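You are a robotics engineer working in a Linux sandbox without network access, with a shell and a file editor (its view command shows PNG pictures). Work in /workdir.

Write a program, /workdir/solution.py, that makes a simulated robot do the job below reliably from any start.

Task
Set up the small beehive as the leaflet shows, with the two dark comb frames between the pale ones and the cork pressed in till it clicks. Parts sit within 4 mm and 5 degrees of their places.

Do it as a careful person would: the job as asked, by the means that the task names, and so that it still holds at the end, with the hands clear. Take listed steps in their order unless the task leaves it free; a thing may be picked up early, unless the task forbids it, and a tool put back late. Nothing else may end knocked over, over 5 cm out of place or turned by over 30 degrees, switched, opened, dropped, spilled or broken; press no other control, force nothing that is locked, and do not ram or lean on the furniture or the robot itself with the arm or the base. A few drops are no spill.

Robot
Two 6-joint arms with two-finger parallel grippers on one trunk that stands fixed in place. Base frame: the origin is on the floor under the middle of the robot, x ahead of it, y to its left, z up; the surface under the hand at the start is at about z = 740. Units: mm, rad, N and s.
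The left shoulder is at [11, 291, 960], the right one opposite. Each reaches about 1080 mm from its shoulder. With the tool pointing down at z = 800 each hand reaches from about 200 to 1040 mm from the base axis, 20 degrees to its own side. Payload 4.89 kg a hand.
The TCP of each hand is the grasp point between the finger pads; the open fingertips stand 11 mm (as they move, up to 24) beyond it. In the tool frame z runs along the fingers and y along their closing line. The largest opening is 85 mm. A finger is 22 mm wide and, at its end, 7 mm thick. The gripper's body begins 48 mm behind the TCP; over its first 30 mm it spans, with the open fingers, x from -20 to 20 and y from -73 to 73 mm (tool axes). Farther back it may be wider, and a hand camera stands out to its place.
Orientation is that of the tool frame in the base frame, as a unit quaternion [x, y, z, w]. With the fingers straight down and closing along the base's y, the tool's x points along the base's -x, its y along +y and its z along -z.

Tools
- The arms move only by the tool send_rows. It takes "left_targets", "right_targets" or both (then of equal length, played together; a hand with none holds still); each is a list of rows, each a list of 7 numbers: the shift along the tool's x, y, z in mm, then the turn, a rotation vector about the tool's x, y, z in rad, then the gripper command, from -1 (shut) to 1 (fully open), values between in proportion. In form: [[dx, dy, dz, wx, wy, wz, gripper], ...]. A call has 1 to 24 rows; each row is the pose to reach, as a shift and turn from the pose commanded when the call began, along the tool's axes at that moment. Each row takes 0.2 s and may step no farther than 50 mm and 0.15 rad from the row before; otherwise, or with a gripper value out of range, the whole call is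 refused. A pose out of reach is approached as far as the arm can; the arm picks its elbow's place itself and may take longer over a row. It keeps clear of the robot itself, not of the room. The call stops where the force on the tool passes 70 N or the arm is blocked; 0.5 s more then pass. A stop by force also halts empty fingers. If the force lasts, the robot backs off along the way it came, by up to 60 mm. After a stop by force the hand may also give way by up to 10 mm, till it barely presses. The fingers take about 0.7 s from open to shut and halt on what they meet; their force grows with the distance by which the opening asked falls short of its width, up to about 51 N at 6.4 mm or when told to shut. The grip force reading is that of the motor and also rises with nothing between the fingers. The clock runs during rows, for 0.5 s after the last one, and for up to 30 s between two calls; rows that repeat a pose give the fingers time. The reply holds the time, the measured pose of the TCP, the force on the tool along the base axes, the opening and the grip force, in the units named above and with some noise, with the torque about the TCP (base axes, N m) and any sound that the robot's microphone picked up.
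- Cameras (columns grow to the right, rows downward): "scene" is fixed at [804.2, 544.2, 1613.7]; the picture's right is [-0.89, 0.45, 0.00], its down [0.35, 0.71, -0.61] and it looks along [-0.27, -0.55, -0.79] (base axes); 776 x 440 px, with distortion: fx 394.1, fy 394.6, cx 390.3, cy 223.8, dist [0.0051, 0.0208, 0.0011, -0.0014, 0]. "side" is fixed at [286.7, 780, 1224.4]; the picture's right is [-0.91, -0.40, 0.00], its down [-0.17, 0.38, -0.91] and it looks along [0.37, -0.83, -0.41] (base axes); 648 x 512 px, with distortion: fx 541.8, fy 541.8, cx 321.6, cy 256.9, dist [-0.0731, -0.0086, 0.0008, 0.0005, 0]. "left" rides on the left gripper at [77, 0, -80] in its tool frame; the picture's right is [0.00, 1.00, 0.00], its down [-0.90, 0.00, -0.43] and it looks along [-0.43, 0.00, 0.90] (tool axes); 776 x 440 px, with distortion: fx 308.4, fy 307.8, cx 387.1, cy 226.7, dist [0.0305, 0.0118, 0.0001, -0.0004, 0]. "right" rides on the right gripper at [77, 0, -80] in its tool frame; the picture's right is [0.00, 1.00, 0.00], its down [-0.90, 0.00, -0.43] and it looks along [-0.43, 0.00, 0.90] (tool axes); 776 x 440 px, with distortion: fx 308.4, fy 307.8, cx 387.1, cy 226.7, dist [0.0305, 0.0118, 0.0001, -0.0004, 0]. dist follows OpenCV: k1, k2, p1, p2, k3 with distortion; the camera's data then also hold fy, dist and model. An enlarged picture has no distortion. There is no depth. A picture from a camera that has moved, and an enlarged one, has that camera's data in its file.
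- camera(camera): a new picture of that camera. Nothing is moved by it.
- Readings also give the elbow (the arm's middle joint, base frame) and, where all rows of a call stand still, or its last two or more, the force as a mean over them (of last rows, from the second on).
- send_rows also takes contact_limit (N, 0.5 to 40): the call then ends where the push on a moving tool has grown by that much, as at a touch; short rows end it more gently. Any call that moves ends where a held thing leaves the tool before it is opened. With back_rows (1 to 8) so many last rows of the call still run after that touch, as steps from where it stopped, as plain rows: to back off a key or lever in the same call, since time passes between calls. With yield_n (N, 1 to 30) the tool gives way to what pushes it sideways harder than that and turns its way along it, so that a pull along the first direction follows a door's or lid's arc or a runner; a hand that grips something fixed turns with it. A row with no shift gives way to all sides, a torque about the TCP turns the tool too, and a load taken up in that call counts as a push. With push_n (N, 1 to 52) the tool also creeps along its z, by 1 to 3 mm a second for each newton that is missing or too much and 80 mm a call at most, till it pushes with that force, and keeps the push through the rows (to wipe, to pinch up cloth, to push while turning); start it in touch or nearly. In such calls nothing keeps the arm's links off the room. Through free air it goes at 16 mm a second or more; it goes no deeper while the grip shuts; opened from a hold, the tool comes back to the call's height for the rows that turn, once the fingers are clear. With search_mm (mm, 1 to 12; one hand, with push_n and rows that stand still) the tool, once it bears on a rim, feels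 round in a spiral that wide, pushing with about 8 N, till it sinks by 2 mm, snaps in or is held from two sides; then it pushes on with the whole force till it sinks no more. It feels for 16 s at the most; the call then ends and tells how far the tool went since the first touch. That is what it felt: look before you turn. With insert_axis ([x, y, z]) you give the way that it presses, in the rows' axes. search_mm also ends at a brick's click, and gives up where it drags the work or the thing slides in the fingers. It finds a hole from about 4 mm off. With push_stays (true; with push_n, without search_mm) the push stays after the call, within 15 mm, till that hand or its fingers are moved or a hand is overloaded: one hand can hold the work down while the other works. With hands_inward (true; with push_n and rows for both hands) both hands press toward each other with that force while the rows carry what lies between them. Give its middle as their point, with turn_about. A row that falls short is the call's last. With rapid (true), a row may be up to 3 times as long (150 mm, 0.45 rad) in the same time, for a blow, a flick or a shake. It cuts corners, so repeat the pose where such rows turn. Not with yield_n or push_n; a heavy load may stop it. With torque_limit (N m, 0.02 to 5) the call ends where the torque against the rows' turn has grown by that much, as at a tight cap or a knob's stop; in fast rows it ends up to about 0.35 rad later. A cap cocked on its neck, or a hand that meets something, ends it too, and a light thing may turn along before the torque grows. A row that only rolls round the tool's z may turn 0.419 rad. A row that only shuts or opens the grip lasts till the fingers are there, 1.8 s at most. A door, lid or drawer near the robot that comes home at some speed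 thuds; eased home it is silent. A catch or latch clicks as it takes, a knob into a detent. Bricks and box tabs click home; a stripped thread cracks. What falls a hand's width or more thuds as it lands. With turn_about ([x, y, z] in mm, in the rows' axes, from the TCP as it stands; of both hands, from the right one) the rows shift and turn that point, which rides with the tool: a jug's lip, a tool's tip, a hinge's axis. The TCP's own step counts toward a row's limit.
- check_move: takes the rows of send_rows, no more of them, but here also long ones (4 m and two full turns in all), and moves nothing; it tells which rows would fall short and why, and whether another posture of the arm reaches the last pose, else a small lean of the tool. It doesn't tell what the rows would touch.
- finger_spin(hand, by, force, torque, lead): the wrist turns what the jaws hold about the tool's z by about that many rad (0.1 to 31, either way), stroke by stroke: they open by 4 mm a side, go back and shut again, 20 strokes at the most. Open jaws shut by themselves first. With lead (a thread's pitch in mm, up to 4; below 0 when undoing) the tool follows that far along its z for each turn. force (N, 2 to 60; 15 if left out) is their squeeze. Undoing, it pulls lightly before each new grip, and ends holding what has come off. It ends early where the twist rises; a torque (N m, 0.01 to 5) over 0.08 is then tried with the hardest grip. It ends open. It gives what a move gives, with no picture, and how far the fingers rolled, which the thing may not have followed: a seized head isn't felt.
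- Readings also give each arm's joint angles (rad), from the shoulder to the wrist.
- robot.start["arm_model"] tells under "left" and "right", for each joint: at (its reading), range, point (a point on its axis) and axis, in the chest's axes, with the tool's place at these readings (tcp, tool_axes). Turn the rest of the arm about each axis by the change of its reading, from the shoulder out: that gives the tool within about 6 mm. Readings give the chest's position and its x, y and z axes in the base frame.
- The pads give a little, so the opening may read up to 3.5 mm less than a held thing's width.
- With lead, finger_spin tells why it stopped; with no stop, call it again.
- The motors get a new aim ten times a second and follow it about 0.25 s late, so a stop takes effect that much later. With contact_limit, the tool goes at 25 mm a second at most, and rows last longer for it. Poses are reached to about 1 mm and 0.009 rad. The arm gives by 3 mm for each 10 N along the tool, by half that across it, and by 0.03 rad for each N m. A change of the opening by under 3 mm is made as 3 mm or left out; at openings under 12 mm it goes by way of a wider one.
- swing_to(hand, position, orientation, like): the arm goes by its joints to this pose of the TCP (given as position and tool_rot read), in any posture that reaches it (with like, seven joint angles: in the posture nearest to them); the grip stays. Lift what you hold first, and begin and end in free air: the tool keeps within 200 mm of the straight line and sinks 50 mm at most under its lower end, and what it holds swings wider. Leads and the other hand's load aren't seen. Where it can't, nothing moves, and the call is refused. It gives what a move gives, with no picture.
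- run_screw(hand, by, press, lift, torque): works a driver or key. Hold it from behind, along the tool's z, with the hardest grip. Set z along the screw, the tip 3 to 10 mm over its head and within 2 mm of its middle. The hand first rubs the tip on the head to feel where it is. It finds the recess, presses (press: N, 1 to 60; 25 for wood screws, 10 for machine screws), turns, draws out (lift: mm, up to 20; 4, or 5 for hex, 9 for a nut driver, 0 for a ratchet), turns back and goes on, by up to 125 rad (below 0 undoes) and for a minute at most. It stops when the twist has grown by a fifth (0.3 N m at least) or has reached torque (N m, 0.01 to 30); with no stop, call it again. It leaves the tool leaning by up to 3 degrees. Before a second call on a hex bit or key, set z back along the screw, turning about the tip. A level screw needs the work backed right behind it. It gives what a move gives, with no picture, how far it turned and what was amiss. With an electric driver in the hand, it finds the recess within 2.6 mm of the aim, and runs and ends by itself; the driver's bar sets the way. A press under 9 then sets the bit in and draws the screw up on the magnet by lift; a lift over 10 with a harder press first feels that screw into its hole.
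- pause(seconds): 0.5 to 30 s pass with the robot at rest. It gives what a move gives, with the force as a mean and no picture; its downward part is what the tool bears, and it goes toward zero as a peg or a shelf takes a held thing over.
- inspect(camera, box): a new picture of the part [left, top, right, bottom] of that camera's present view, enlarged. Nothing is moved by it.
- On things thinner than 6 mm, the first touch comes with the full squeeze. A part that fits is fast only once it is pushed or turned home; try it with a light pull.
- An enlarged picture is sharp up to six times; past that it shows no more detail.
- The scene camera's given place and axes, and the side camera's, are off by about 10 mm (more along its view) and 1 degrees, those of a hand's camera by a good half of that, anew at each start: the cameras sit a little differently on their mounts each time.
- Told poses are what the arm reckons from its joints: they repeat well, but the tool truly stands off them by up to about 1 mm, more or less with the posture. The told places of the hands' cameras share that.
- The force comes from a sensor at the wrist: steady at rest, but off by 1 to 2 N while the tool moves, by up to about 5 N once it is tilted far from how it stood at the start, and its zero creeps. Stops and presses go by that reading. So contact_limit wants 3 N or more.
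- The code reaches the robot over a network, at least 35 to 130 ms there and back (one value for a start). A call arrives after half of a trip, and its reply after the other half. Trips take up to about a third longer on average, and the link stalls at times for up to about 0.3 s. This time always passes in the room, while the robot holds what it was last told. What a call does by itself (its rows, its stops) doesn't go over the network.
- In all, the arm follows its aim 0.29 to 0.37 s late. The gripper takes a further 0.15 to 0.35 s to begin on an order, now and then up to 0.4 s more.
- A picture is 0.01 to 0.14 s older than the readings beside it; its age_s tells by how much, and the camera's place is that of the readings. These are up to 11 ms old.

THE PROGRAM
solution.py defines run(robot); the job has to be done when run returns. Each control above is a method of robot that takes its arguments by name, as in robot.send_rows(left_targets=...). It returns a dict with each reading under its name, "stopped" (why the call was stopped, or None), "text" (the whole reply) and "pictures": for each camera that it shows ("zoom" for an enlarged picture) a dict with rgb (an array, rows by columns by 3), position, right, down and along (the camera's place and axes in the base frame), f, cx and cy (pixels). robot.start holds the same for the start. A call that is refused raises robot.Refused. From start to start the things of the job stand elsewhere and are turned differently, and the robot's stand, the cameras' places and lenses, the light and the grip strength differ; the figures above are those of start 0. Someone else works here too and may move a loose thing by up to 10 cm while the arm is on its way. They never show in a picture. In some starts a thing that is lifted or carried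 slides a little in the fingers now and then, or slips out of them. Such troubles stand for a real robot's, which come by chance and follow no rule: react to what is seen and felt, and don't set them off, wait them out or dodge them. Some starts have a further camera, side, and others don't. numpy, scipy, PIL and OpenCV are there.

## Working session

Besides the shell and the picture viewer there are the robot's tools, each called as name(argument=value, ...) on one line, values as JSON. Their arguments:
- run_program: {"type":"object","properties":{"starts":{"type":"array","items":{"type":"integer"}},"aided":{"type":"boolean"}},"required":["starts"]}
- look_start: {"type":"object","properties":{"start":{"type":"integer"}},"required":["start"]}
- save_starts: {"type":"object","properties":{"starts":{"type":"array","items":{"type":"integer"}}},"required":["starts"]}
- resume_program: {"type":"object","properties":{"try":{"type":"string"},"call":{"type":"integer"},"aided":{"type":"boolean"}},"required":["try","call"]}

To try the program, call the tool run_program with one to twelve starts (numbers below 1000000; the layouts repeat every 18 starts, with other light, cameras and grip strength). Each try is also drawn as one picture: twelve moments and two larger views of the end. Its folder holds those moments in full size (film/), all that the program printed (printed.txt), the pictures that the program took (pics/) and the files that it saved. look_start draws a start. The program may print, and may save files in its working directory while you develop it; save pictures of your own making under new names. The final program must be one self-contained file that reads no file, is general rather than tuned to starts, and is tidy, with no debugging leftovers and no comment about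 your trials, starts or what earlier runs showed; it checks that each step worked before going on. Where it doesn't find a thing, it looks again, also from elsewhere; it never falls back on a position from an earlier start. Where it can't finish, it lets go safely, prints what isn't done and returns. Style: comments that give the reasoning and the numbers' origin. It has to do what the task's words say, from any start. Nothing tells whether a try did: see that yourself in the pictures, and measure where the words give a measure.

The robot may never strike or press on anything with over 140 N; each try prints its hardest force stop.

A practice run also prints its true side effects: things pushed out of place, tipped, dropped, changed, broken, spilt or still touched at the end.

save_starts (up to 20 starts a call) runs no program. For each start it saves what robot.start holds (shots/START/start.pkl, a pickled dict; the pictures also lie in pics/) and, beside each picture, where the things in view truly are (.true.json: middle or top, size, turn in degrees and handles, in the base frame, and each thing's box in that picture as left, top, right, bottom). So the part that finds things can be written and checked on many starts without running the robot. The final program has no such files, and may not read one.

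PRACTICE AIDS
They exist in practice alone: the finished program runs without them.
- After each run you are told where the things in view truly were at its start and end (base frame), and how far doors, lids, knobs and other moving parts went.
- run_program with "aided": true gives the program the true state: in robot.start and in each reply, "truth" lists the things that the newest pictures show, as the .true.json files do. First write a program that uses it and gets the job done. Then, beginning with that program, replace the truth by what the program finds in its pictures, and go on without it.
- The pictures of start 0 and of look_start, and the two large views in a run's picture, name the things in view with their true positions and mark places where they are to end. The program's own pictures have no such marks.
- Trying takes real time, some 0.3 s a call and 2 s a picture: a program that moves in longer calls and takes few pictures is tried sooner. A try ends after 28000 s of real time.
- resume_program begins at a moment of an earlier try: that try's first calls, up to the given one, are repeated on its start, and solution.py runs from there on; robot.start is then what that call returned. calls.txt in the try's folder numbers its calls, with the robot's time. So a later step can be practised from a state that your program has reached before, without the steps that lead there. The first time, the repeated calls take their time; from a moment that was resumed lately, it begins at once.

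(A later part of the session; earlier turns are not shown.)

View /workdir/pics/a.png

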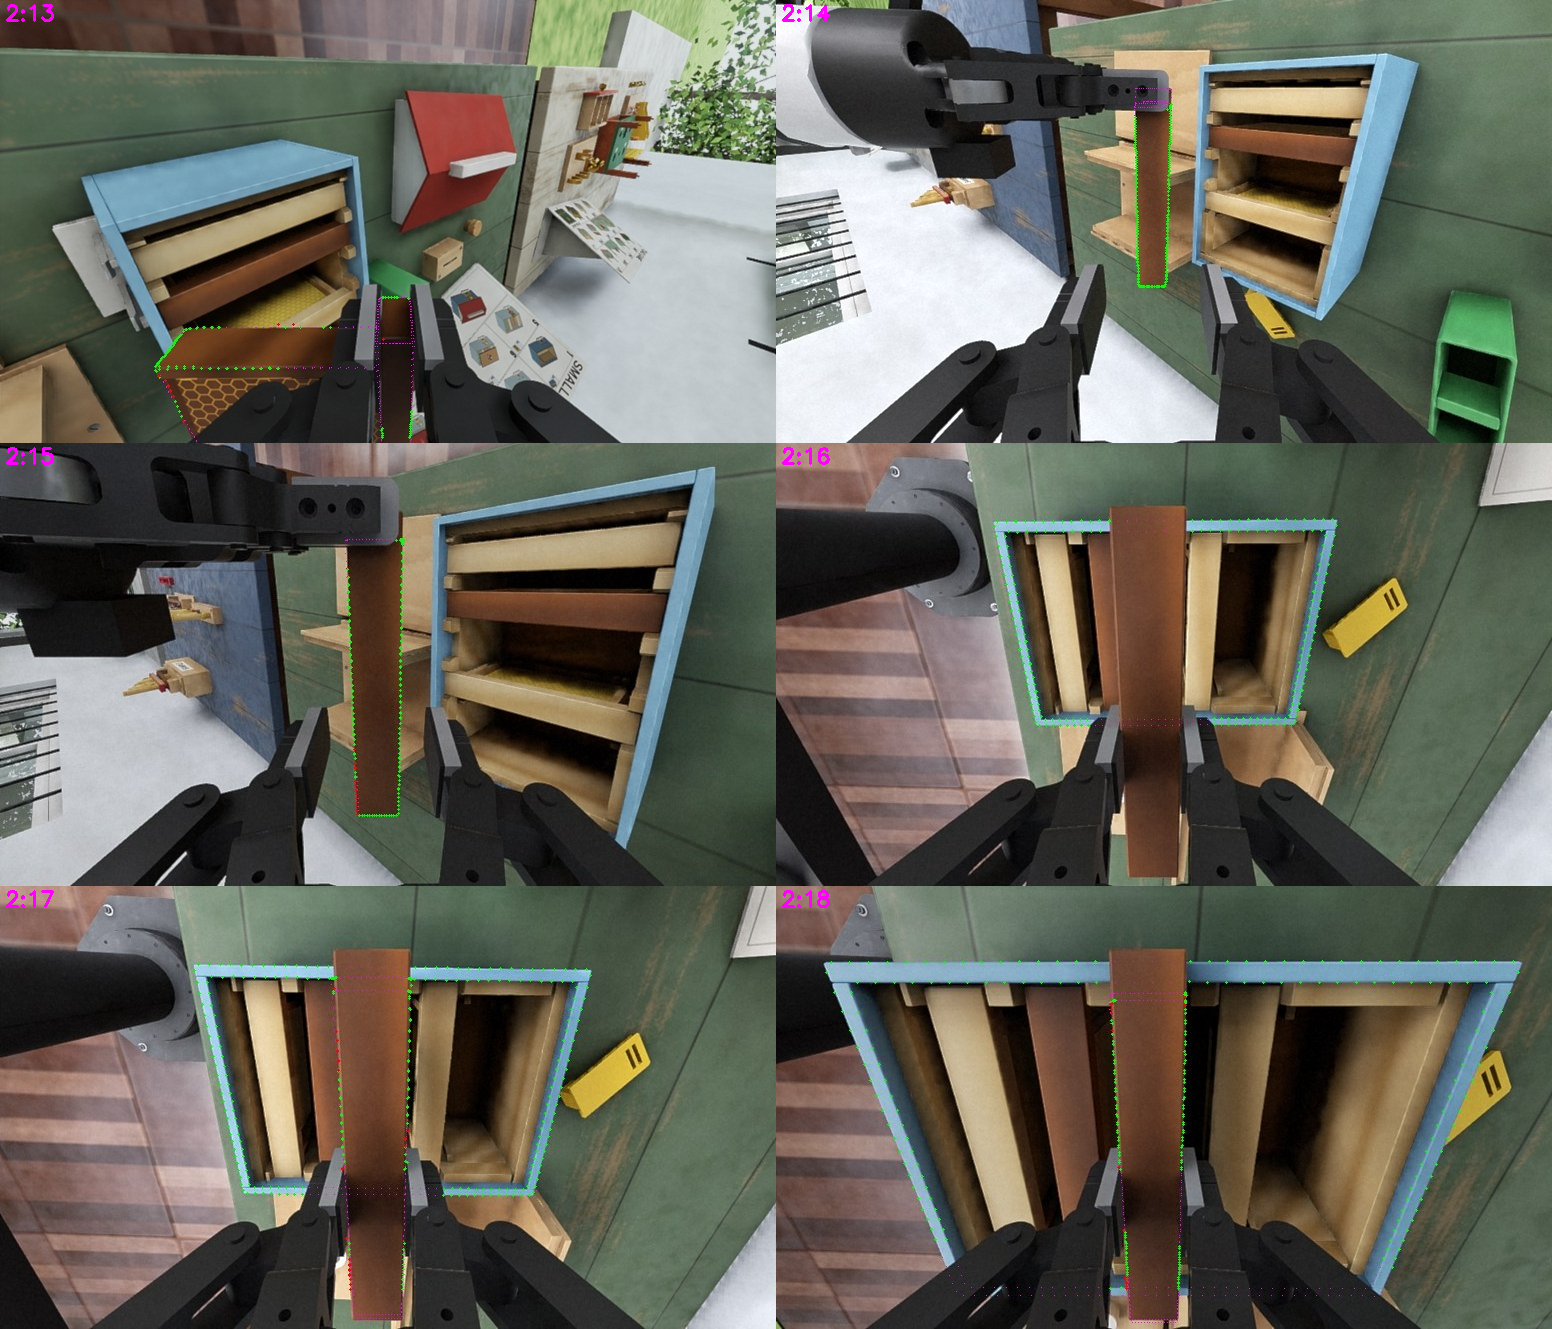

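```bash
cd /workdir && ls && wc -l src/* && cat src/00_head.py src/60_task.py
```

```text
dev
pics
runs
shots
solution.py
src
start0
    22 src/00_head.py
   139 src/10_geometry.py
   146 src/20_models.py
   315 src/30_vision.py
   249 src/35_hunt.py
   201 src/40_motion.py
   296 src/50_scene.py
   161 src/55_parts.py
   685 src/60_task.py
  2214 total
"""Set up the small beehive as its leaflet shows.

The order is the leaflet's: the pale frames into the outer notches, the dark ones between them,
the feeder into its bay, the gate down its guides, the crown board, the cork, the roof.

The parts fit with about 1 mm of play, while the hand cameras are told only to about 6 mm. So
each hand first calibrates its camera on the hive box. From then on every place comes from
fitting a model of the part to the edges in a fresh picture: before each grasp, in the fingers,
before each placing, and once more after letting go.
"""

from contextlib import contextmanager
from copy import copy
from functools import lru_cache
from itertools import chain, islice, permutations, product

import cv2
import numpy as np
from numpy.linalg import inv, norm
from scipy.spatial import ConvexHull, KDTree
from scipy.spatial.transform import Rotation

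# ---------------------------------------------------------------------------
# The job.
# ---------------------------------------------------------------------------

# How freely a held part may sit, along the tool's axes: the pads fix its y and two of its
# turns, but it may slide along them and swing about the closing line.
IN_HAND = np.array([8, 0.7, 8, 0.006, 0.15, 0.01])
# A part is first looked at from this far back, where the fingers don't hide it.
STAND_OFF = 110.0
# The hands meet this high, in the middle, and this far in from the table's near edge.
MEETING_Z, MEETING_IN = 1000.0, 170.0
# Where a part catches, it is tried again so far aside (box axes); the play is 1 mm.
NUDGES = ((0, 0), (0, 0), (0, 1), (0, -1), (1, 0), (-1, 0))
# Where a part hides the box, it is first held so far aside and up (box axes) for a look.
GLANCES = [(0, 0, 0)] + [(far * np.cos(a), far * np.sin(a), 20) for far in (50, 110, 190)
                         for a in np.arange(8) * np.pi / 4]
# Things are known to about 1 mm and the arm is true to 1 mm, so this clearance is scant.
TIGHT = 3.0
ATTEMPTS = 8
# Leaning farther, the hand's body meets the table before its fingers reach a part on it.
MOST_LEAN = 68 * DEG
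# Where room for a part is looked for, from where it is.
AROUND = [(0, 0)] + [(far * np.cos(a), far * np.sin(a)) for far in (30, 50, 80, 120, 170, 230, 300, 380)
                     for a in np.arange(16) * np.pi / 8]
# Under the fingertips a part turns only while it slides: by 30 degrees in 40 mm at the most.
HAUL_STEP = np.array([40, 40, 30 * DEG])
ALONG_X = (-np.pi / 2, np.pi / 2)  # the yaws at which the fingers close along a spot's x


def best_of(options, trouble):
    """The option, given as (score, ...), with the highest score."""
    score, *best = max(options, key=lambda option: option[0], default=[-np.inf])
    if score == -np.inf:
        raise Setback(trouble)
    return best


@contextmanager
def supposed(thing, pose):
    """Plan for a while as if a thing were at another pose."""
    real, thing.pose = thing.pose, pose
    try:
        yield
    finally:
        thing.pose = real


def meetings(spot, giver, first, second):
    """Poses of a part at which the two hands on it form a V, each on its own side."""
    a, b = -first.pose[:3, 2], -second.pose[:3, 2]
    if abs(a @ b) > 0.9:
        return []
    up, across = (a + b) / norm(a + b), giver.sign * (a - b) / norm(a - b)
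    attitude = np.eye(4)
    attitude[:3, :3] = np.cross(across, up), across, up
    return [spot @ turn(z=yaw * DEG) @ turn(x=tilt * DEG) @ attitude @ shift(*-second.pose[:3, 3])
            for yaw, tilt in product(both_ways(30), both_ways(15))]


class Job(Scene):
    def __init__(self, robot):
        super().__init__(robot)
        self.parts = parts()
        self.things += self.parts
        self.pale, self.dark, self.frames = self.parts[:2], self.parts[2:4], self.parts[:4]
        self.feeder, self.gate, self.board, self.cork, self.roof = self.parts[4:]

    # Taking stock

    def survey(self):
        """Calibrate both cameras, and find all things."""
        views = []
        for arm in self.arms:
            own = []
            for view in self.look_around([arm]):
                own.append(view)
                # Before the calibration the table may seem 8 mm and half a degree off.
                fit = self.search(self.box, view, freedom=np.array([50, 50, 8, 0.01, 0.01, 0.5]))
                if fit and len(own) > 1:
                    self.box.pose = fit.pose
                    own += self.calibrate(arm, view)
                    break
            else:
                raise Setback(f'the {arm.side} hand does not find the box')
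            for view in own:
                view.pose = view.told @ arm.mount
            views += own
        self.table = table_top(views)
        # The large and plain things come first, as they may hide or mimic the others.
        wanted = (self.roof, self.feeder, self.leaflet, self.rack, self.board, self.gate,
                  self.stand, self.cork)
        for batch in chain([views], ([view] for view in self.look_around(self.arms))):
            for thing in wanted:
                if thing.pose is None:
                    self.find_rack(batch) if thing is self.rack else self.locate(thing, batch)
                # The gate is so light and lopsided that it may lie anyhow.
                if thing is self.gate and thing.pose is None and batch is views:
                    self.locate_anyhow(thing, views)
            if all(thing.pose is not None for thing in wanted):
                return
        if self.rack.pose is None:
            raise Setback('the frames are not to be found')

    def find_rack(self, views):
        """The frames are hard to tell from the rack's wood but from straight above. A dark one
        shows where to look."""
        for find in self.finds(self.dark[0], views)[:3]:
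            spot = levelled(find.pose) @ shift(z=RACK_HANG_Z + DARK_FRAME.high[2])
            for _, view in islice(self.hover(spot, ALONG_X), 2):
                if self.read_rack(view, find.pose):
                    return

    def read_rack(self, view, dark_guess):
        """Find the four slots in a row, about a dark frame, that hold two frames of each kind."""
        dark = max((Fit([view], DARK_FRAME, dark_guess, STANDING, reach=r) for r in (6, 10, 24)),
                   key=lambda fit: fit.quality)
        slots = {k: dark.pose @ shift(RACK_PITCH * k) for k in range(-3, 4)}
        quality = {(k, model): Fit([view], model, slots[k], NEARBY / 2, reach=4).quality
                   for k, model in product(slots, (PALE_FRAME, DARK_FRAME))}
        worst, row = max((min(quality[k, frame.model] for k, frame in zip(row, self.frames)), row)
                         for first in range(-3, 1) for row in permutations(range(first, first + 4)))
        if dark.quality < GOOD_FIT or worst < 0.55:
            return False
        for k, frame in zip(row, self.frames):
            frame.pose = slots[k]
        self.rack.pose = levelled(dark.pose @ shift(RACK_PITCH * np.mean(row)))
        return True

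    def see_box(self, view, reaches=(6, 10, 24)):
        """Measure the box anew, as far as it is in sight."""
        seen = self.refit(self.box, view, reaches=reaches)
        if not seen and view.shows(BOX, self.box.pose, self.others(self.box))[1].sum() > 30:
            self.box.astray = bool(reaches)
            raise Setback('the box is not where it was')
        self.follow_box()

    def follow_box(self):
        for part in self.parts:
            if part.done:
                part.pose = self.box.pose @ part.seat

    def box_sight(self, arm, part, pose, grip):
        """How well the camera would see the box past a part that is held at `pose`, from 0 to 1.
        It takes edges both along and across the box to place it; 12 points of each are ample."""
        others = [(t.model, pose if t is part else t.pose) for t in self.things
                  if t is part or (t.pose is not None and t is not self.box)]
        index, outline, _ = arm.foresee(pose @ grip.pose, grip.width).shows(BOX, self.box.pose, others)
        return min(1, abs(BOX.tangents[index[outline], :2]).sum(0).min() / 12)

    # Planning

    def takings(self, part, arm, grips):
        """The ways for an arm to pick a part up where it lies, as (score, grip); the plain grips
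        and the upright hands come first."""
        leans = [np.arccos(np.clip(-part.pose[2, :3] @ grip.pose[:3, 2], -1, 1)) for grip in grips]
        for lean, grip in sorted(zip(leans, grips), key=lambda way: way[0] / 3 + way[1].drawback):
            pick = part.pose @ grip.pose
            # The arm is true to about 1 mm, so the fingertips stay 2 mm over the table.
            if (lean < MOST_LEAN and place(pick, hand_points(grip.width))[:, 2].min() > TABLE_Z + 2
                    and part.admits(grip)):
                poses = [pick @ shift(z=-back) for back in (0, 20, 50, STAND_OFF)]
                poses += [shift(z=up) @ pick for up in (40, part.model.high[2] + 50)]
                score = self.rate(arm, poses, grip.opening, [part]) - lean / 3 - grip.drawback
                if score > -np.inf:
                    yield score, grip

    def least_height(self, part, tool, opening):
        """How high a tool has to stay over this pose, for the fingers to keep off their floor."""
        return part.finger_floor - place(inv(self.box.pose) @ tool, hand_points(round(opening)))[:, 2].min()

    def putting(self, part, arm, grip):
        """The seat that suits this arm and grip best, as (score, seat)."""
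        options = []
        for seat in part.seats:
            put, above = self.box.pose @ seat @ grip.pose, self.box.pose @ part.entry @ seat
            # The usual grips are known to fit, though with next to no room.
            put = shift(z=max(0, self.least_height(part, put, grip.width) + 1)) @ put
            score = min(self.rate(arm, [put], None if grip in part.grips else grip.width + 4, [part]),
                        self.rate(arm, [above @ grip.pose], grip.width, [part]))
            if score > -np.inf:
                options.append((score + self.box_sight(arm, part, above, grip) / 2, seat))
        return max(options, key=lambda option: option[0], default=(-np.inf, None))

    def passings(self, part, giver, first):
        """The ways to pass a part on, as (score, the other hand's grip, the part's pose)."""
        options, taker = [], giver.partner
        spot = shift(np.clip(self.table.corners[:, 0].min() + MEETING_IN, 500, 660), 0, MEETING_Z)
        for second in part.grips:
            fingers = place(inv(first.pose) @ second.pose, hand_points(round(second.opening)))
            clear = whole_hand(round(first.width + 7)).distance(fingers).min()
            if clear > 5:
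                score = self.putting(part, taker, second)[0] - second.drawback + min(clear / 15, 1)
                for pose in meetings(spot, giver, first, second):
                    taking = [pose @ second.pose @ shift(z=-back) for back in (0, STAND_OFF)]
                    options.append((score + self.rate(giver, [pose @ first.pose], first.width, [part])
                                    + self.rate(taker, taking, second.opening, [part]), second, pose))
        return options

    def ways(self, part, arm, grips):
        """The pickings from which a part can get to its seat, as (score, arm, grip)."""
        for score, grip in self.takings(part, arm, grips):
            onward = self.passings(part, arm, grip) if grips is part.first_grips else [
                self.putting(part, arm, grip)]
            score += max((way[0] for way in onward), default=-np.inf)
            if score > -np.inf:
                yield score, arm, grip

    def plan(self, part):
        """The arm and the grip to pick a part up with, that suit the whole way best, if any do."""
        for grips in (part.grips, part.odd_grips, part.first_grips):
            options = [way for arm in self.arms for way in islice(self.ways(part, arm, grips), 20)]
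            if options:
                return max(options, key=lambda option: option[0])[1:]
        return None

    def room(self, part, plan):
        """The clearance round the hand as it picks a part up."""
        if plan is None:
            return 0
        arm, grip = plan
        return self.clearance(arm, part.pose @ grip.pose, grip.opening, [part, arm.partner])

    def leeway(self, part, pose):
        """How far a part at this pose keeps from all other things. Its middle has to lie 60 mm
        farther than that from the table's edge."""
        points, middle = place(pose, part.surface), place(pose, part.model.middle)
        least = -self.table.distance(middle) - 60
        for model, at in self.others(part):
            local = place(inv(at), points)
            if ((local > model.low - 40) & (local < model.high + 40)).all(1).any():
                least = min(least, model.distance(local).min())
            corners = place(inv(pose) @ at, model.corners)
            if norm(corners - part.model.middle, axis=1).min() < part.model.radius + 40:
                least = min(least, part.model.distance(corners).min())
        return least

    def free_places(self, part, attitudes, margin):
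        """Poses at which a part lies on the table this far from all else, the nearest first."""
        start = part.middle[:2]
        for aside, attitude in product(AROUND, attitudes):
            middle = place(attitude, part.model.middle)
            lowest = place(attitude, part.model.corners)[:, 2].min()
            pose = shift(*(start + aside - middle[:2]), TABLE_Z - lowest) @ attitude
            if self.leeway(part, pose) > margin:
                yield pose

    def settings(self, part, arm, grip, attitude, margin):
        """The free places at which an arm can set a part down with this grip, the nearest first."""
        attitudes = [turn(z=yaw * DEG) @ attitude for yaw in [*both_ways(30, 60, 90, 120, 150), 180]]
        for pose in self.free_places(part, attitudes, margin):
            with supposed(part, pose):
                reachable = any(self.takings(part, arm, [grip]))
            if reachable:
                yield pose

    def clearing(self, part, blocker):
        """For a part that hems another in: (arm, grip, a pose at which it no longer does)."""
        with supposed(blocker, None):
            plan = self.plan(part)
            if self.room(part, plan) < TIGHT:
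                return None
        hand = place(part.pose @ plan[1].pose, hand_points(round(plan[1].opening)))
        taking = self.plan(blocker)
        if taking and taking[1] in blocker.grips:
            for pose in self.settings(blocker, *taking, blocker.pose, 10):
                if blocker.model.distance(place(inv(pose), hand)).min() > 20:
< truncated lines 307-402 >
...t along, and would slip before it could harm anything.
            arm.send([line.at(share) for share in np.linspace(-0.2, 1.1, 20).clip(0, 1)], push_n=5)
            arm.send([arm.aim] * 4, push_n=1)
            part.pose, part.fallen = goal, False
            arm.back_off(STAND_OFF)
            if not self.refit(part, arm.look()):
                raise Setback(f'the {part.name} did not follow the fingers')
            part.astray = False

    def make_room(self, part):
        """Shift a part that stands in the way, and is still to be built in anyway."""
        for blocker in (self.roof, self.board, self.feeder):
            if (not blocker.done and blocker is not part and blocker.pose is not None
                    and norm(blocker.middle - part.middle) < blocker.model.radius + 150):
                clearing = self.clearing(part, blocker)
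                if clearing:
                    self.shift_part(blocker, *clearing)
                    return

    def restage(self, part):
        """Set a part down anew, if the grips that get at it are no good for putting it in."""
        staging = None if self.plan(part) else self.staging(part)
        if staging:
            self.shift_part(part, *staging)

    def shift_part(self, part, arm, grip, pose):
        self.take_up(part, arm, grip)
        part.home = pose
        self.put_back(arm)

    def fetch(self, part):
        plan = self.plan(part)
        for remedy in (self.haul, self.make_room, self.restage):
            if self.room(part, plan) < TIGHT:
                remedy(part)
                plan = self.plan(part)
        if plan is None:
            part.astray = True
            raise Setback(f'no arm can take the {part.name} as it lies')
        self.take_up(part, *plan)
        return plan[0]

    def take_up(self, part, arm, grip):
        if not part.fallen:
            part.home = part.pose
        self.close_in(arm, part, grip)
        taken = arm.grasp
        arm.move(self.lift(arm, arm.pose))
        if grip in part.first_grips:
            self.see_held(arm, arm.look())  # it may be too near the camera; the other hand looks too
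            return
        self.check_held(arm, arm.look())
        # A grip that has lost half its depth might not last the way.
        if (arm.grasp @ inv(taken))[2, 3] > 9 and grip in part.grips and part.home is not None:
            self.put_back(arm)
            raise Setback(f'the {part.name} slid in the fingers')

    def free_spot(self, arm):
        """The nearest pose at which the hand, pointing down, has its part on free table."""
        tool = upright(0, 0, 0, lean_and_yaw(arm.pose)[1])
        for pose in self.free_places(arm.held, [tool @ arm.grasp], 30):
            if self.rate(arm, [pose @ inv(arm.grasp)], arm.width + 8, [arm.held]) > -np.inf:
                return pose @ inv(arm.grasp)
        raise Setback(f'there is no room for the {arm.held.name}')

    def put_back(self, arm):
        """Set the held part down where it came from; failing that, on the table, where it may tip."""
        part = arm.held
        goal = self.free_spot(arm) if part.home is None else part.home @ inv(arm.grasp)
        part.home, anywhere = None, part.home is None
        self.go(arm, self.lift(arm, goal))
        arm.feel(shift(z=-4) @ goal, careful=12)
        if gap(arm.pose, goal)[0] > 5 and not anywhere:
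            raise Setback(f'the {part.name} cannot be set down there')
        part.astray = anywhere
        arm.release()
        self.get_clear(arm)

    def hand_over(self, giver):
        part, taker = giver.held, giver.partner
        first = Grip(inv(giver.grasp), giver.used.width, 0, 0)
        grip, pose = best_of(self.passings(part, giver, first), f'the {part.name} cannot be passed on')
        self.go(giver, pose @ inv(giver.grasp))
        if not self.see_held(giver, giver.look()):
            taker.opening = grip.opening
            self.go(taker, part.pose @ grip.pose @ shift(z=-STAND_OFF), alone=False)
            self.see_held(giver, taker.look())
        # The two arms agree to about 1 mm and a degree.
        self.close_in(taker, part, grip, np.array([3, 3, 3, 0.03, 0.03, 0.03]))
        giver.held, part.home = None, None
        giver.grip(giver.used.width + 12)
        giver.back_off(STAND_OFF)
        return taker

    def see_held(self, arm, view):
        """Measure how the part sits in the fingers, where it may have swung round; tells whether
        it was seen."""
        part, freedom = arm.held, IN_HAND.copy()
        if arm.used in part.first_grips:
            freedom[3:] = 0.1  # narrow edges don't settle it
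        elif part in self.frames:
            freedom[3:5] = 0.002  # it hangs balanced, and its bar alone hardly shows a swing
        elif part is self.board:
            freedom[5] = 0.1  # its collar is round
        if not self.refit(part, view, freedom, arm.pose):
            pads = arm.pose @ shift(z=fingertips(arm.width) - 8)
            fit = max((Fit([view], part.model, pads @ turn(y=swing * DEG) @ inv(pads) @ part.pose,
                           np.maximum(freedom, IN_HAND), arm.pose, self.others(part))
                       for swing in range(-90, 91, 10)),
                      key=lambda fit: fit.quality * min(fit.support, 60))
            if fit.quality < 0.6 or fit.support < 20:
                return False
            part.pose = fit.pose
        arm.grasp = inv(arm.pose) @ part.pose
        return True

    def check_held(self, arm, view):
        if not self.see_held(arm, view):
            arm.held.astray, arm.held.home = True, None
            raise Setback(f'the {arm.held.name} does not sit in the fingers as it did')

    # Building in

    def goal(self, arm, height, nudge=(0, 0)):
        """The tool's pose that holds its part this high over the seat."""
        return self.box.pose @ shift(*nudge, height) @ arm.held.seat @ inv(arm.grasp)

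    def height(self, part):
        return (inv(self.box.pose @ part.seat) @ part.pose)[2, 3]

    def bring(self, arm):
        """Carry the part to the box, and make sure that this stands where it did."""
        part = arm.held
        part.seat, = best_of([self.putting(part, arm, arm.used)], f'the {part.name} cannot be put in')
        options = []
        for glance in GLANCES:
            aside = self.box.pose @ shift(*glance) @ part.entry @ part.seat
            pose = aside @ inv(arm.grasp)
            options.append((self.rate(arm, [pose], arm.width) - norm(glance) / 200
                            + 3 * self.box_sight(arm, part, aside, arm.used), pose))
        self.go(arm, *best_of(options, f'the {arm.side} arm does not reach the box'))
        view = arm.look()
        self.check_held(arm, view)
        self.see_box(view)
        self.go(arm, self.box.pose @ part.entry @ part.seat @ inv(arm.grasp))

    def line_up(self, arm, height, nudge):
        """Hold the part over its seat; part and box are measured in the same picture, so
        the errors of the camera's and the arm's place drop out."""
        for _ in range(3):
            arm.move(self.goal(arm, height, nudge))
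            view = arm.look()
            self.check_held(arm, view)
            self.see_box(view, ())
            off, askew = gap(arm.held.pose, self.goal(arm, height, nudge) @ arm.grasp)
            if off < 2 and askew < 1 * DEG:
                return

    def lower(self, arm, check, below):
        """Take the part from one height down to the next, or, if that is 0, onto its seat."""
        part = arm.held
        for nudge in NUDGES:
            self.line_up(arm, check, nudge)
            # It is aimed 4 mm under the seat, so that the touch tells when it is there.
            lowest = max(below or -4, self.least_height(part, self.goal(arm, 0), arm.width))
            touched = arm.feel(self.goal(arm, lowest, nudge), careful=12)
            if part is self.cork and self.height(part) > 10:
                # It bears on the collar, whose hole leaves it less play than the arm's steps.
                arm.send([arm.aim] * 3, push_n=10, search_mm=3)
            # A frame's height is known to 4 mm only; within 9 mm it is well into its notches.
            if not touched or self.height(part) < max(lowest + 2.5, 9 if part in self.frames else 2.5):
                return
        raise Setback(f'the {part.name} catches {self.height(part):.0f} mm above its seat')

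    def press_cork(self, arm):
        """Press on the cork with shut fingers, harder step by step, until it clicks."""
        arm.back_off(25)
        arm.grip(0)
        arm.feel(arm.pose @ shift(z=18))
        # Such fits take up to 45 N; 52 N is the most that a call may ask.
        for force in (15, 28, 40, 52, 52):
            self.cork.done = 'snap' in arm.heard or 'click' in arm.heard
            if self.cork.done:
                break
            arm.send([arm.aim] * 6, push_n=force)
        # The arm gives under the push, and has to unbend before it moves on.
        arm.send([arm.aim] * 8, push_n=1)

    def put_in(self, arm):
        part = arm.held
        self.bring(arm)
        arm.heard = ''
        for check, below in zip(part.checks, (*part.checks[1:], 0)):
            self.lower(arm, check, below)
        arm.release()
        part.astray = True
        if part is self.cork:
            self.press_cork(arm)
        arm.back_off(STAND_OFF)
        self.check_seated(arm, part)
        if not part.done:
            raise Setback(f'the {part.name} is not home')

    def check_seated(self, arm, part):
        """See whether a part is home. Two pictures, 80 mm apart, tell its height as well."""
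        views = [arm.look()]
        sides = [arm.pose @ shift(y=side) for side in (-80, 80)]
        self.go(arm, max(sides, key=lambda pose: self.rate(arm, [pose], arm.width)))
        views.append(arm.look())
        for view in views:
            self.see_box(view, [6])
        seat, freedom = self.box.pose @ part.seat, NEARBY * [2, 2, 2, 1, 1, 1]
        fit = Fit(views, part.usual_model, seat, freedom, None, self.others(part), 4)
        # The task allows 4 mm; a part that has caught on an edge is 8 mm off or more.
        # The cork looks home before it is, so only its click counts.
        if part is not self.cork and fit.quality > 0.45 and fit.support > 20:
            points = np.vstack([edges.points for edges in fit.edges])
            offsets = norm(place(fit.pose, points) - place(seat, points), axis=1)
            part.done = np.percentile(offsets, 90) < 4
            print('   SEATED', part.name, round(fit.quality, 2), fit.support, round(np.percentile(offsets, 90), 1))
        if part.done:
            part.model, part.astray, part.fallen = part.usual_model, False, False
            self.follow_box()

    # Setbacks

    def get_clear(self, arm):
        """Draw an empty hand back, and lift the hand and what it holds over all things."""
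        if not arm.held:
            arm.grip(arm.width + 4)
            if self.clearance(arm, arm.pose, arm.width) < 30:
                arm.back_off(STAND_OFF)
        points = place(arm.pose, hand_points(round(arm.width)))
        if arm.held:
            points = np.vstack([points, place(arm.held.pose, arm.held.surface)])
        lift = TABLE_Z + RIM_Z + 30 - points[:, 2].min()
        if lift > 0:
            arm.move(shift(z=lift) @ arm.pose)

    def find_again(self, thing):
        """Look for a thing that was moved or has fallen: near its last place, then all over."""
        last, views = thing.pose, []
        near = [] if last is None else self.circle(shift(*thing.middle[:2], TABLE_Z + RIM_Z))
        thing.pose = None
        try:
            for count, view in enumerate(chain(near, self.look_around(self.arms)), 1):
                views = views[-5:] + [view]
                if thing is self.box:
                    found = self.locate(thing, [view])
                else:
                    guesses = [pose for pose in (last, thing.home) if pose is not None]
                    found = count % 3 == 0 and self.locate_anyhow(thing, views, guesses)
                if found:
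                    thing.astray = False
                    return
            raise Setback(f'the {thing.name} is not to be found')
        finally:
            thing.pose = last if thing.pose is None else thing.pose

    def recover(self, part):
        """Get the hands clear, and find out how things stand now."""
        for arm in sorted(self.arms, key=lambda arm: arm.held is not None):
            self.get_clear(arm)
        holder = self.holder()
        if holder and (self.box.astray or part.astray or holder.held is not part):
            self.put_back(holder)
        if self.box.astray:
            for built_in in self.parts:
                built_in.pose = None if built_in.done else built_in.pose
            self.find_again(self.box)
            self.follow_box()
        # What slips out just over its seat may well have dropped into it; what doesn't go in
        # may be blocked by another part.
        if part.seat is not None and norm((part.pose - self.box.pose @ part.seat)[:2, 3]) < 30:
            spot = levelled(self.box.pose @ part.seat) @ shift(z=RIM_Z - 50)
            for arm, _ in islice(self.hover(spot, ALONG_X), 1):
                self.check_seated(arm, part)
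        for thing in self.missing():
            if thing.astray or (thing is part and part.pose is None):
                self.find_again(thing)

    def holder(self):
        return next((arm for arm in self.arms if arm.held), None)

    def missing(self):
        return [part for part in self.parts if not part.done]

    def build_in(self, part, again):
        if again or part.pose is None or part.astray or self.holder():
            self.recover(part)
        if not part.done:
            arm = self.holder() or self.fetch(part)
            self.put_in(self.hand_over(arm) if arm.used in part.first_grips else arm)

    def leave(self):
        """Put down what is still held, and take both hands away."""
        for arm in sorted(self.arms, key=lambda arm: arm.held is not None):
            self.get_clear(arm)
            if arm.held:
                self.put_back(arm)
        for arm in self.arms:
            self.park(arm)


def persist(step):
    """Try a step, which is told whether this is a renewed try; tells whether it worked at last."""
    for attempt in range(ATTEMPTS):
        try:
            step(attempt > 0)
            return True
        except Setback as trouble:
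            print(f'Setback: {trouble}.')
    return False


def run(robot):
    job = Job(robot)
    if persist(lambda again: job.survey()):
        for part in job.parts:
            if not persist(lambda again: job.build_in(part, again)):
                break
    persist(lambda again: job.leave())
    names = ', '.join(part.name for part in job.missing())
    print(f'Not built in: {names}.' if names else 'The hive is set up.')
```

```bash
cd /workdir && sed -n 282,385p src/60_task.py; cat src/50_scene.py
```

```text
        return None

    def within_reach(self, part):
        """Whether some grip gets at a part, with room to spare."""
        return any(self.room(part, (arm, grip)) > 2 * TIGHT for arm in self.arms
                   for _, grip in self.takings(part, arm, [*part.odd_grips, *part.first_grips]))

    def pressings(self, part, start, end):
        """The ways to draw a part from one pose to another, as (score, arm, press)."""
        for arm in self.arms:
            with supposed(part, start):
                presses = list(self.takings(part, arm, part.presses))
            for score, press in presses:
                score += self.rate(arm, [end @ press.pose], press.opening, [part])
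                if score > -np.inf:
                    yield score, arm, press

    def hauling(self, part):
        """The fewest steps that draw a part within reach of a grip, as its poses after each."""
        def pose_at(node):
            x, y, yaw = node * HAUL_STEP
            return about_middle(part.model, part.pose, shift(x, y) @ turn(z=yaw))

        paths, reached = [[np.zeros(3)]], {(0, 0, 0)}
        for path in islice(paths, 400):
            start = pose_at(path[-1])
            # It may lie against something to begin with.
            margin = min(2 * TIGHT, self.leeway(part, start)) - 0.5
            for step in np.array(list(product((0, -1, 1), repeat=3)))[3:]:
                node = path[-1] + step
                key, end = (*node[:2], node[2] % 12), pose_at(node)
                if (key not in reached and all(self.leeway(part, pose_at(path[-1] + step * share)) > margin
                                               for share in (1, 0.5, 0.25))
                        and any(self.pressings(part, start, end))):
                    reached.add(key)
                    paths.append(path + [node])
                    with supposed(part, end):
                        arrived = self.within_reach(part)
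                    if arrived:
                        return [pose_at(node) for node in paths[-1][1:]]
        return []

    # Fetching

    def approach(self, arm, part, grip, freedom=STANDING):
        """Bring the hand to a part, with a look from afar and one from close by."""
        arm.opening, part.astray = grip.opening, not arm.partner.held
        for back in (STAND_OFF, 35):
            pose = part.pose @ grip.pose @ shift(z=-back)
            self.go(arm, pose, alone=not arm.partner.held) if back == STAND_OFF else arm.move(pose)
            # In the other hand it can't be far off, even if it doesn't show against the light.
            if not self.refit(part, arm.look(), freedom) and not arm.partner.held:
                raise Setback(f'the {part.name} is not where it was')
        arm.move(part.pose @ grip.pose @ shift(z=-28))

    def close_in(self, arm, part, grip, freedom=STANDING):
        self.approach(arm, part, grip, freedom)
        if arm.feel(part.pose @ grip.pose, careful=0, limit=6):
            raise Setback(f'the fingers met something beside the {part.name}')
        arm.take(part, grip.width)
        arm.used, part.astray, part.fallen = grip, False, False
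        part.model = part.fallen_model if grip in part.first_grips else part.usual_model

    def lift(self, arm, pose):
        """The pose straight above at which the hand and its part have come free of all things."""
        poses = [shift(z=z) @ pose for z in range(50, 200, 15)]
        poses = [pose for pose in poses if Posture(arm, pose).spare > 0] or poses[:1]
        return next((p for p in poses if self.clearance(arm, p, arm.width) > 25), poses[-1])

    def haul(self, part):
        """Draw a part that lies flat, where no grip gets at it, to a better place."""
        if not any(self.pressings(part, part.pose, part.pose)) or self.within_reach(part):
            return
        for goal in self.hauling(part):
            arm, press = best_of(self.pressings(part, part.pose, goal), f'the {part.name} is stuck')
            self.approach(arm, part, press)
            if not arm.feel(part.pose @ press.pose @ shift(z=8), careful=12, limit=4):
                raise Setback(f'the fingers do not meet the {part.name}')
            under = inv(arm.pose) @ part.pose
            line = Line(arm, arm.pose, goal @ inv(under))
            # With 5 N the pads take it along, and would slip before it could harm anything.
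            arm.send([line.at(share) for share in np.linspace(-0.2, 1.1, 20).clip(0, 1)], push_n=5)
            arm.send([arm.aim] * 4, push_n=1)
            part.pose, part.fallen = goal, False
            arm.back_off(STAND_OFF)
            if not self.refit(part, arm.look()):
                raise Setback(f'the {part.name} did not follow the fingers')
            part.astray = False

    def make_room(self, part):
        """Shift a part that stands in the way, and is still to be built in anyway."""
        for blocker in (self.roof, self.board, self.feeder):
            if (not blocker.done and blocker is not part and blocker.pose is not None
                    and norm(blocker.middle - part.middle) < blocker.model.radius + 150):
                clearing = self.clearing(part, blocker)
                if clearing:
                    self.shift_part(blocker, *clearing)
                    return

    def restage(self, part):
        """Set a part down anew, if the grips that get at it are no good for putting it in."""
        staging = None if self.plan(part) else self.staging(part)
        if staging:
            self.shift_part(part, *staging)
# ---------------------------------------------------------------------------
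# The scene: where things are, and how an arm gets about among them.
# ---------------------------------------------------------------------------

class Thing:
    """Something on the table. `rests` are the poses about the origin that it may be found in.
    It is `astray` if it has to be looked for, and `fallen` if it was then found lying anyhow."""

    def __init__(self, name, model, rests=()):
        self.name, self.rests = name, rests
        self.model, self.usual_model, self.fallen_model = model, model, FALLEN.get(model, model)
        self.surface = surface_points(model.solids)
        self.pose, self.astray, self.fallen = None, False, False

    @property
    def middle(self):
        return place(self.pose, self.model.middle)


def levelled(pose):
    """The pose of a thing that stands on the table, without the small tilt of a fit."""
    return shift(*pose[:2, 3], TABLE_Z) @ turn(z=heading(pose))


def over(spot, yaw):
    """The tool's pose that has a spot in the middle of its picture, clear of the fingers."""
    return spot @ upright(0, 0, 190, yaw) @ shift(x=50)


# Places to look from, as (x, y, yaw in degrees) for the left hand; the right one mirrors them.
# From 410 mm up, a strip of 400 x 1000 mm is in view before the fingers, so the first two
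# span an arm's half of the table.
LOOKOUTS = ((600, 470, -90), (600, 150, -90), (470, 300, 0), (700, 350, 0), (620, 250, 90),
            (720, 100, 130))
# Here an arm waits for the other, which may have to reach across to all the things on its side.
PARKING = (450, 660, -60)
LOOKOUT_Z = 1150.0
# Steps aside (tool axes) that show a spot from directions some 40 degrees apart.
TRIANGLE = ((0, -130), (110, 0), (0, 130))
# A right fit finds over 80 % of the outline in sight, a wrong one seldom 70 %.
GOOD_FIT = 0.75


class Scene:
    def __init__(self, robot):
        self.arms = left, right = Arm(robot, 'left'), Arm(robot, 'right')
        left.partner, right.partner = right, left
        self.box = Thing('hive box', BOX, spins())
        self.leaflet = Thing('leaflet', LEAFLET, [shift(z=TABLE_Z) @ turn(z=a * DEG)
                                                  for a in range(-130, -49, 8)])
        self.stand = Thing('stand', STAND, spins(through=180))
        self.rack = Thing('rack', RACK)
        self.things, self.table = [self.box, self.leaflet, self.stand, self.rack], None

    def others(self, thing):
        return [(t.model, t.pose) for t in self.things if t.pose is not None and t is not thing]

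    # Finding things

    def search(self, thing, view, guesses=None, freedom=STANDING):
        """The best sound fit of the thing in a picture, away from all that is known already."""
        others, table = self.others(thing), table_top([view])

        def allowed(points):
            free = table.distance(points) < 10
            if thing is self.leaflet:
                return free & (points[:, 0] > self.box.pose[0, 3])
            for model, pose in others:
                local = place(inv(pose), points)
                if model is not RACK and model is not LEAFLET:
                    free &= ((local < model.low - 5) | (local > model.high + 5))[:, :2].any(1)
            return free

        if guesses is None:
            guesses = [pose for _, pose in colour_search(view, thing.model, thing.rests, allowed)]
        if thing.model in (BOX, GATE):
            # Their outlines look much alike from either end.
            guesses += [about_middle(thing.model, g, turn(z=np.pi)) for g in guesses]
        fits = [Fit([view], thing.model, guess, freedom, others=others) for guess in guesses]
        # The leaflet's foot is a mere strip, which slides along itself unless both ends show.
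        cover = 0.7 if thing is self.leaflet else 0.45
        fits = [fit for fit in fits if fit.quality > GOOD_FIT and fit.cover > cover
                and allowed(place(fit.pose, thing.model.middle)[None])[0]]
        return max(fits, key=lambda fit: fit.quality * fit.cover, default=None)

    def finds(self, thing, views, guesses=None):
        """The thing's fits in several pictures, best first."""
        fits = filter(None, (self.search(thing, view, guesses) for view in views))
        return sorted(fits, key=lambda fit: -fit.quality * fit.cover)

    def locate(self, thing, views):
        """Take the best find in one of the pictures that the others bear out."""
        for find in self.finds(thing, views):
            # From farther than 620 mm, edges are too often lost in the blur.
            middle = place(find.pose, thing.model.middle)
            near = [v for v in views if v is find.edges[0].view or norm(v.eye - middle) < 620]
            fit = Fit(near, thing.model, find.pose, STANDING, None, self.others(thing), 6)
            if fit.quality > GOOD_FIT - 0.15:
                thing.pose = fit.pose
                return True
        return False

    def locate_anyhow(self, thing, views, guesses=()):
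        """Find a thing in any attitude: roughly in these pictures, then from close by."""
        model, others = thing.fallen_model, self.others(thing)
        fit, amiss = fit_anyhow(views, model, others, self.table, guesses)
        if fit.quality > 0.35 and amiss < 6:
            close = list(islice(self.circle(shift(*place(fit.pose, model.middle))), 3))
            fit, amiss = fit_anyhow(close or views, model, others, self.table, [fit.pose])
            # Among other things and in their shade, a right fit may find only half its outline.
            if fit.quality > 0.47 and fit.cover > 0.25 and amiss < 3.5:
                thing.model, thing.pose, thing.fallen = model, fit.pose, True
        return thing.pose is not None

    def refit(self, thing, view, freedom=STANDING, about=None, reaches=(6, 10, 24)):
        """Update a known pose from a picture; tells whether the thing was seen.

        Under half its outline, right where it was, is enough to confirm it: an edge is easily
        lost against a like colour, the more so in a heap. A far reach can land on a neighbour's
        edge, so it is tried only in doubt, and has to do clearly better.
        """
        def fit(sigma, reach):
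            found = Fit([view], thing.model, thing.pose, sigma, about, self.others(thing), reach)
            return found.quality * (found.support >= 20), found.pose

        quality, pose = fit(np.minimum(freedom, NEARBY), 4)
        for reach in reaches:
            if quality < 0.92 and not thing.fallen:
                farther = fit(freedom, reach)
                if farther[0] > max(0.55, quality + (0.04 if farther[0] > GOOD_FIT else 0.2)):
                    quality, pose = farther
        seen = quality > (0.3 if thing.fallen else 0.45)
        if seen:
            thing.pose = pose
        return seen

    def lookout(self, arm, spot):
        x, y, yaw = spot
        return upright(x, arm.sign * y, LOOKOUT_Z, arm.sign * yaw * DEG)

    def look_from(self, arm, poses):
        """Pictures from one pose after the other, for as long as the caller wants more."""
        for pose in poses:
            if self.rate(arm, [pose], FULLY_OPEN) > -np.inf and not arm.held:
                arm.opening = FULLY_OPEN
                self.go(arm, pose)
                yield arm.look()

    def look_around(self, arms):
        for spot, arm in product(LOOKOUTS, arms):
            yield from self.look_from(arm, [self.lookout(arm, spot)])

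    def hover(self, spot, yaws):
        """Bring one hand after the other over a spot (a level pose), the handiest first, and look."""
        options = [(arm, [over(spot, yaw)]) for arm, yaw in product(self.arms, yaws)]
        for arm, poses in sorted(options, key=lambda option: -self.rate(*option, FULLY_OPEN)):
            yield from ((arm, view) for view in self.look_from(arm, poses))

    def circle(self, spot):
        """Three pictures of a spot, from far enough apart to tell depth. More come from behind."""
        def merit(option):
            arm, poses = option
            eyes = [(pose @ arm.camera)[:3, 3] for pose in poses]
            hidden = [any(model.hides(place(inv(at), spot[None, :3, 3]), place(inv(at), eye))[0]
                          for model, at in self.others(None)) for eye in eyes]
            return self.rate(arm, poses, FULLY_OPEN) - sum(hidden)

        options = [(arm, [over(spot, yaw) @ shift(*aside) for aside in TRIANGLE])
                   for arm, yaw in product(self.arms, np.arange(8) * np.pi / 4) if not arm.held]
        options.sort(key=merit, reverse=True)
        yield from self.look_from(*options[0])
        yield from self.look_from(*next(
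            option for option in options if gap(option[1][1], options[0][1][1])[1] > 2))

    def calibrate(self, arm, far_view):
        """Find how the arm's camera truly sits, from pictures of the box.

        The wrist rolls through half a turn between three close pictures, so a wrong mount would
        show the box in three places. Two of them face the long walls, which tells the entrance
        side. The far picture adds the camera's turn about the tool's axis.
        """
        box = levelled(self.box.pose)
        poses = [over(box @ shift(z=RIM_Z), a * np.pi / 2) for a in range(4)]
        middle = min((0, 2), key=lambda a: abs(Posture(arm, poses[a]).roll))
        views = []
        for pose in sorted([poses[middle - 1], poses[middle], poses[middle + 1]],
                           key=lambda pose: Posture(arm, pose).roll):
            # Half a turn may end just past the wrist's stop.
            excess = max(0, abs(Posture(arm, pose).roll) - ROLL_RANGE + 0.25)
            self.go(arm, pose @ turn(z=arm.sign * np.sign(Posture(arm, pose).roll) * excess))
            views.append(arm.look())

        def white_found(fits):
            return sum(e.colours.tolist().count('white') for fit in fits for e in fit.edges)

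        fits = max(([Fit([view], BOX, box @ turn(z=twist), FREE, reach=24) for view in views]
                    for twist in (0, np.pi)), key=white_found)
        if min(fit.quality for fit in fits) < 0.6:
            raise Setback('the box was not where it had been seen')
        box = levelled(fits[1].pose)
        far = Fit([far_view], BOX, box, FREE, reach=16)
        edges = [fit.edges[0] for fit in fits + [far] if fit.quality > 0.6]

        def misfit(x):
            return np.concatenate([e.misfit(box @ motion(x[6:]), e.view.told @ motion(x[:6]))
                                   for e in edges])

        # The mount is told to about 6 mm, 10 mm along its view, and 0.6 degrees.
        x, sigma = np.zeros(12), np.r_[6, 6, 10, [0.012] * 3, 50, 50, 0.3, 0.002, 0.002, 0.5]
        for scale in (8, 2, 0.6):
            x = solve(misfit, x, sigma, scale)
        if np.percentile(abs(misfit(x)), 80) > 0.8:
            raise Setback('the pictures of the box disagree')
        arm.mount, self.box.pose = motion(x[:6]), box @ motion(x[6:])
        return views

    # Getting about

    def clearance(self, arm, pose, opening, ignore=()):
        """The least distance from the wrist, the hand and what it holds to the things and to
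        the other hand, up to 40 mm. Either arm may be in `ignore`, like a thing."""
        points, wrist = place(pose, hand_points(round(opening))), Posture(arm, pose).wrist
        least = min(40, wrist[:, 2].min() - WRIST_RADIUS - TABLE_Z)
        if arm.held and arm.held not in ignore:
            held = place(pose @ arm.grasp, arm.held.surface)
            points, least = np.vstack([points, held]), min(least, held[:, 2].min() - TABLE_Z)
        obstacles = [(t.model, t.pose) for t in self.things
                     if t.pose is not None and t is not arm.held and t not in ignore]
        if arm.partner not in ignore:
            obstacles.append((whole_hand(round(arm.partner.width)), arm.partner.pose))
        for model, at in obstacles:
            back = inv(at)
            local = place(back, points)
            local = local[((local > model.low - least) & (local < model.high + least)).all(1)]
            least = min(least, model.distance(local).min(initial=least),
                        model.distance(place(back, wrist)).min() - WRIST_RADIUS)
        return least

    def rate(self, arm, poses, opening=None, ignore=()):
        """How well an arm suits these poses: 0.35 rad to its limits are plenty, and so are 15 mm
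        round the hand, if its `opening` is given; beyond that, less winding and reaching is better."""
        postures = [Posture(arm, pose) for pose in poses]
        spare, clear = min(p.spare for p in postures), 15
        if spare < 0.08:
            return -np.inf
        for pose in poses if opening is not None else ():
            clear = min(clear, self.clearance(arm, pose, opening, [arm.partner, *ignore]))
            if clear < 1:
                return -np.inf
        effort = sum(abs(p.roll) + p.wrist[0, 1] * -arm.sign / 200 for p in postures) / len(poses)
        return min(spare / 0.35, 1) + np.log(clear / 15) / 2 - 0.1 * effort

    def route_clearance(self, arm, stops, enough):
        """The least clearance along a route; it ends early at one that isn't `enough`."""
        least = 40.0
        for start, end in zip([arm.pose] + stops, stops):
            line = Line(arm, start, end, wound=True)
            for share in np.linspace(0, 1, int(line.rows * 1.5) + 2)[1:]:
                pose = line.at(share)
                if Posture(arm, pose).spare < 0:
                    return -np.inf
                least = min(least, self.clearance(arm, pose, arm.opening))
                if least <= enough:
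                    return least
        return least

    def go(self, arm, end, alone=True):
        """Move to a pose by the most direct route that keeps 30 mm from all things, or as much
        as its ends do. The other arm is parked first, unless the two work together."""
        if alone:
            self.park(arm.partner)
        wanted = min(32, *(self.clearance(arm, p, arm.opening) for p in (arm.pose, end))) - 2
        routes = [[end]]
        for inward, z in product((0, 80, 200), (900, 950, 1000, 1050, 1110, 1180)):
            over = [shift(-inward * (p[0, 3] > 600), 0, max(0, z - p[2, 3])) @ p
                    for p in (arm.pose, end)]
            routes.append(over + [end])
        best, clearest = None, min(2, wanted)
        for route in routes:
            clear = self.route_clearance(arm, route, clearest)
            if clear > clearest:
                best, clearest = route, clear
            if clear >= wanted:
                best = route
                break
        if best is None:
            raise Setback(f'no clear way for the {arm.side} arm')
        for stop in best:
            if gap(arm.pose, stop)[0] > 2 or gap(arm.pose, stop)[1] > DEG:
                arm.move(stop, wound=True)

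    def park(self, arm):
        if gap(arm.pose, self.lookout(arm, PARKING))[0] > 10:
            self.go(arm, self.lookout(arm, PARKING), alone=False)
```

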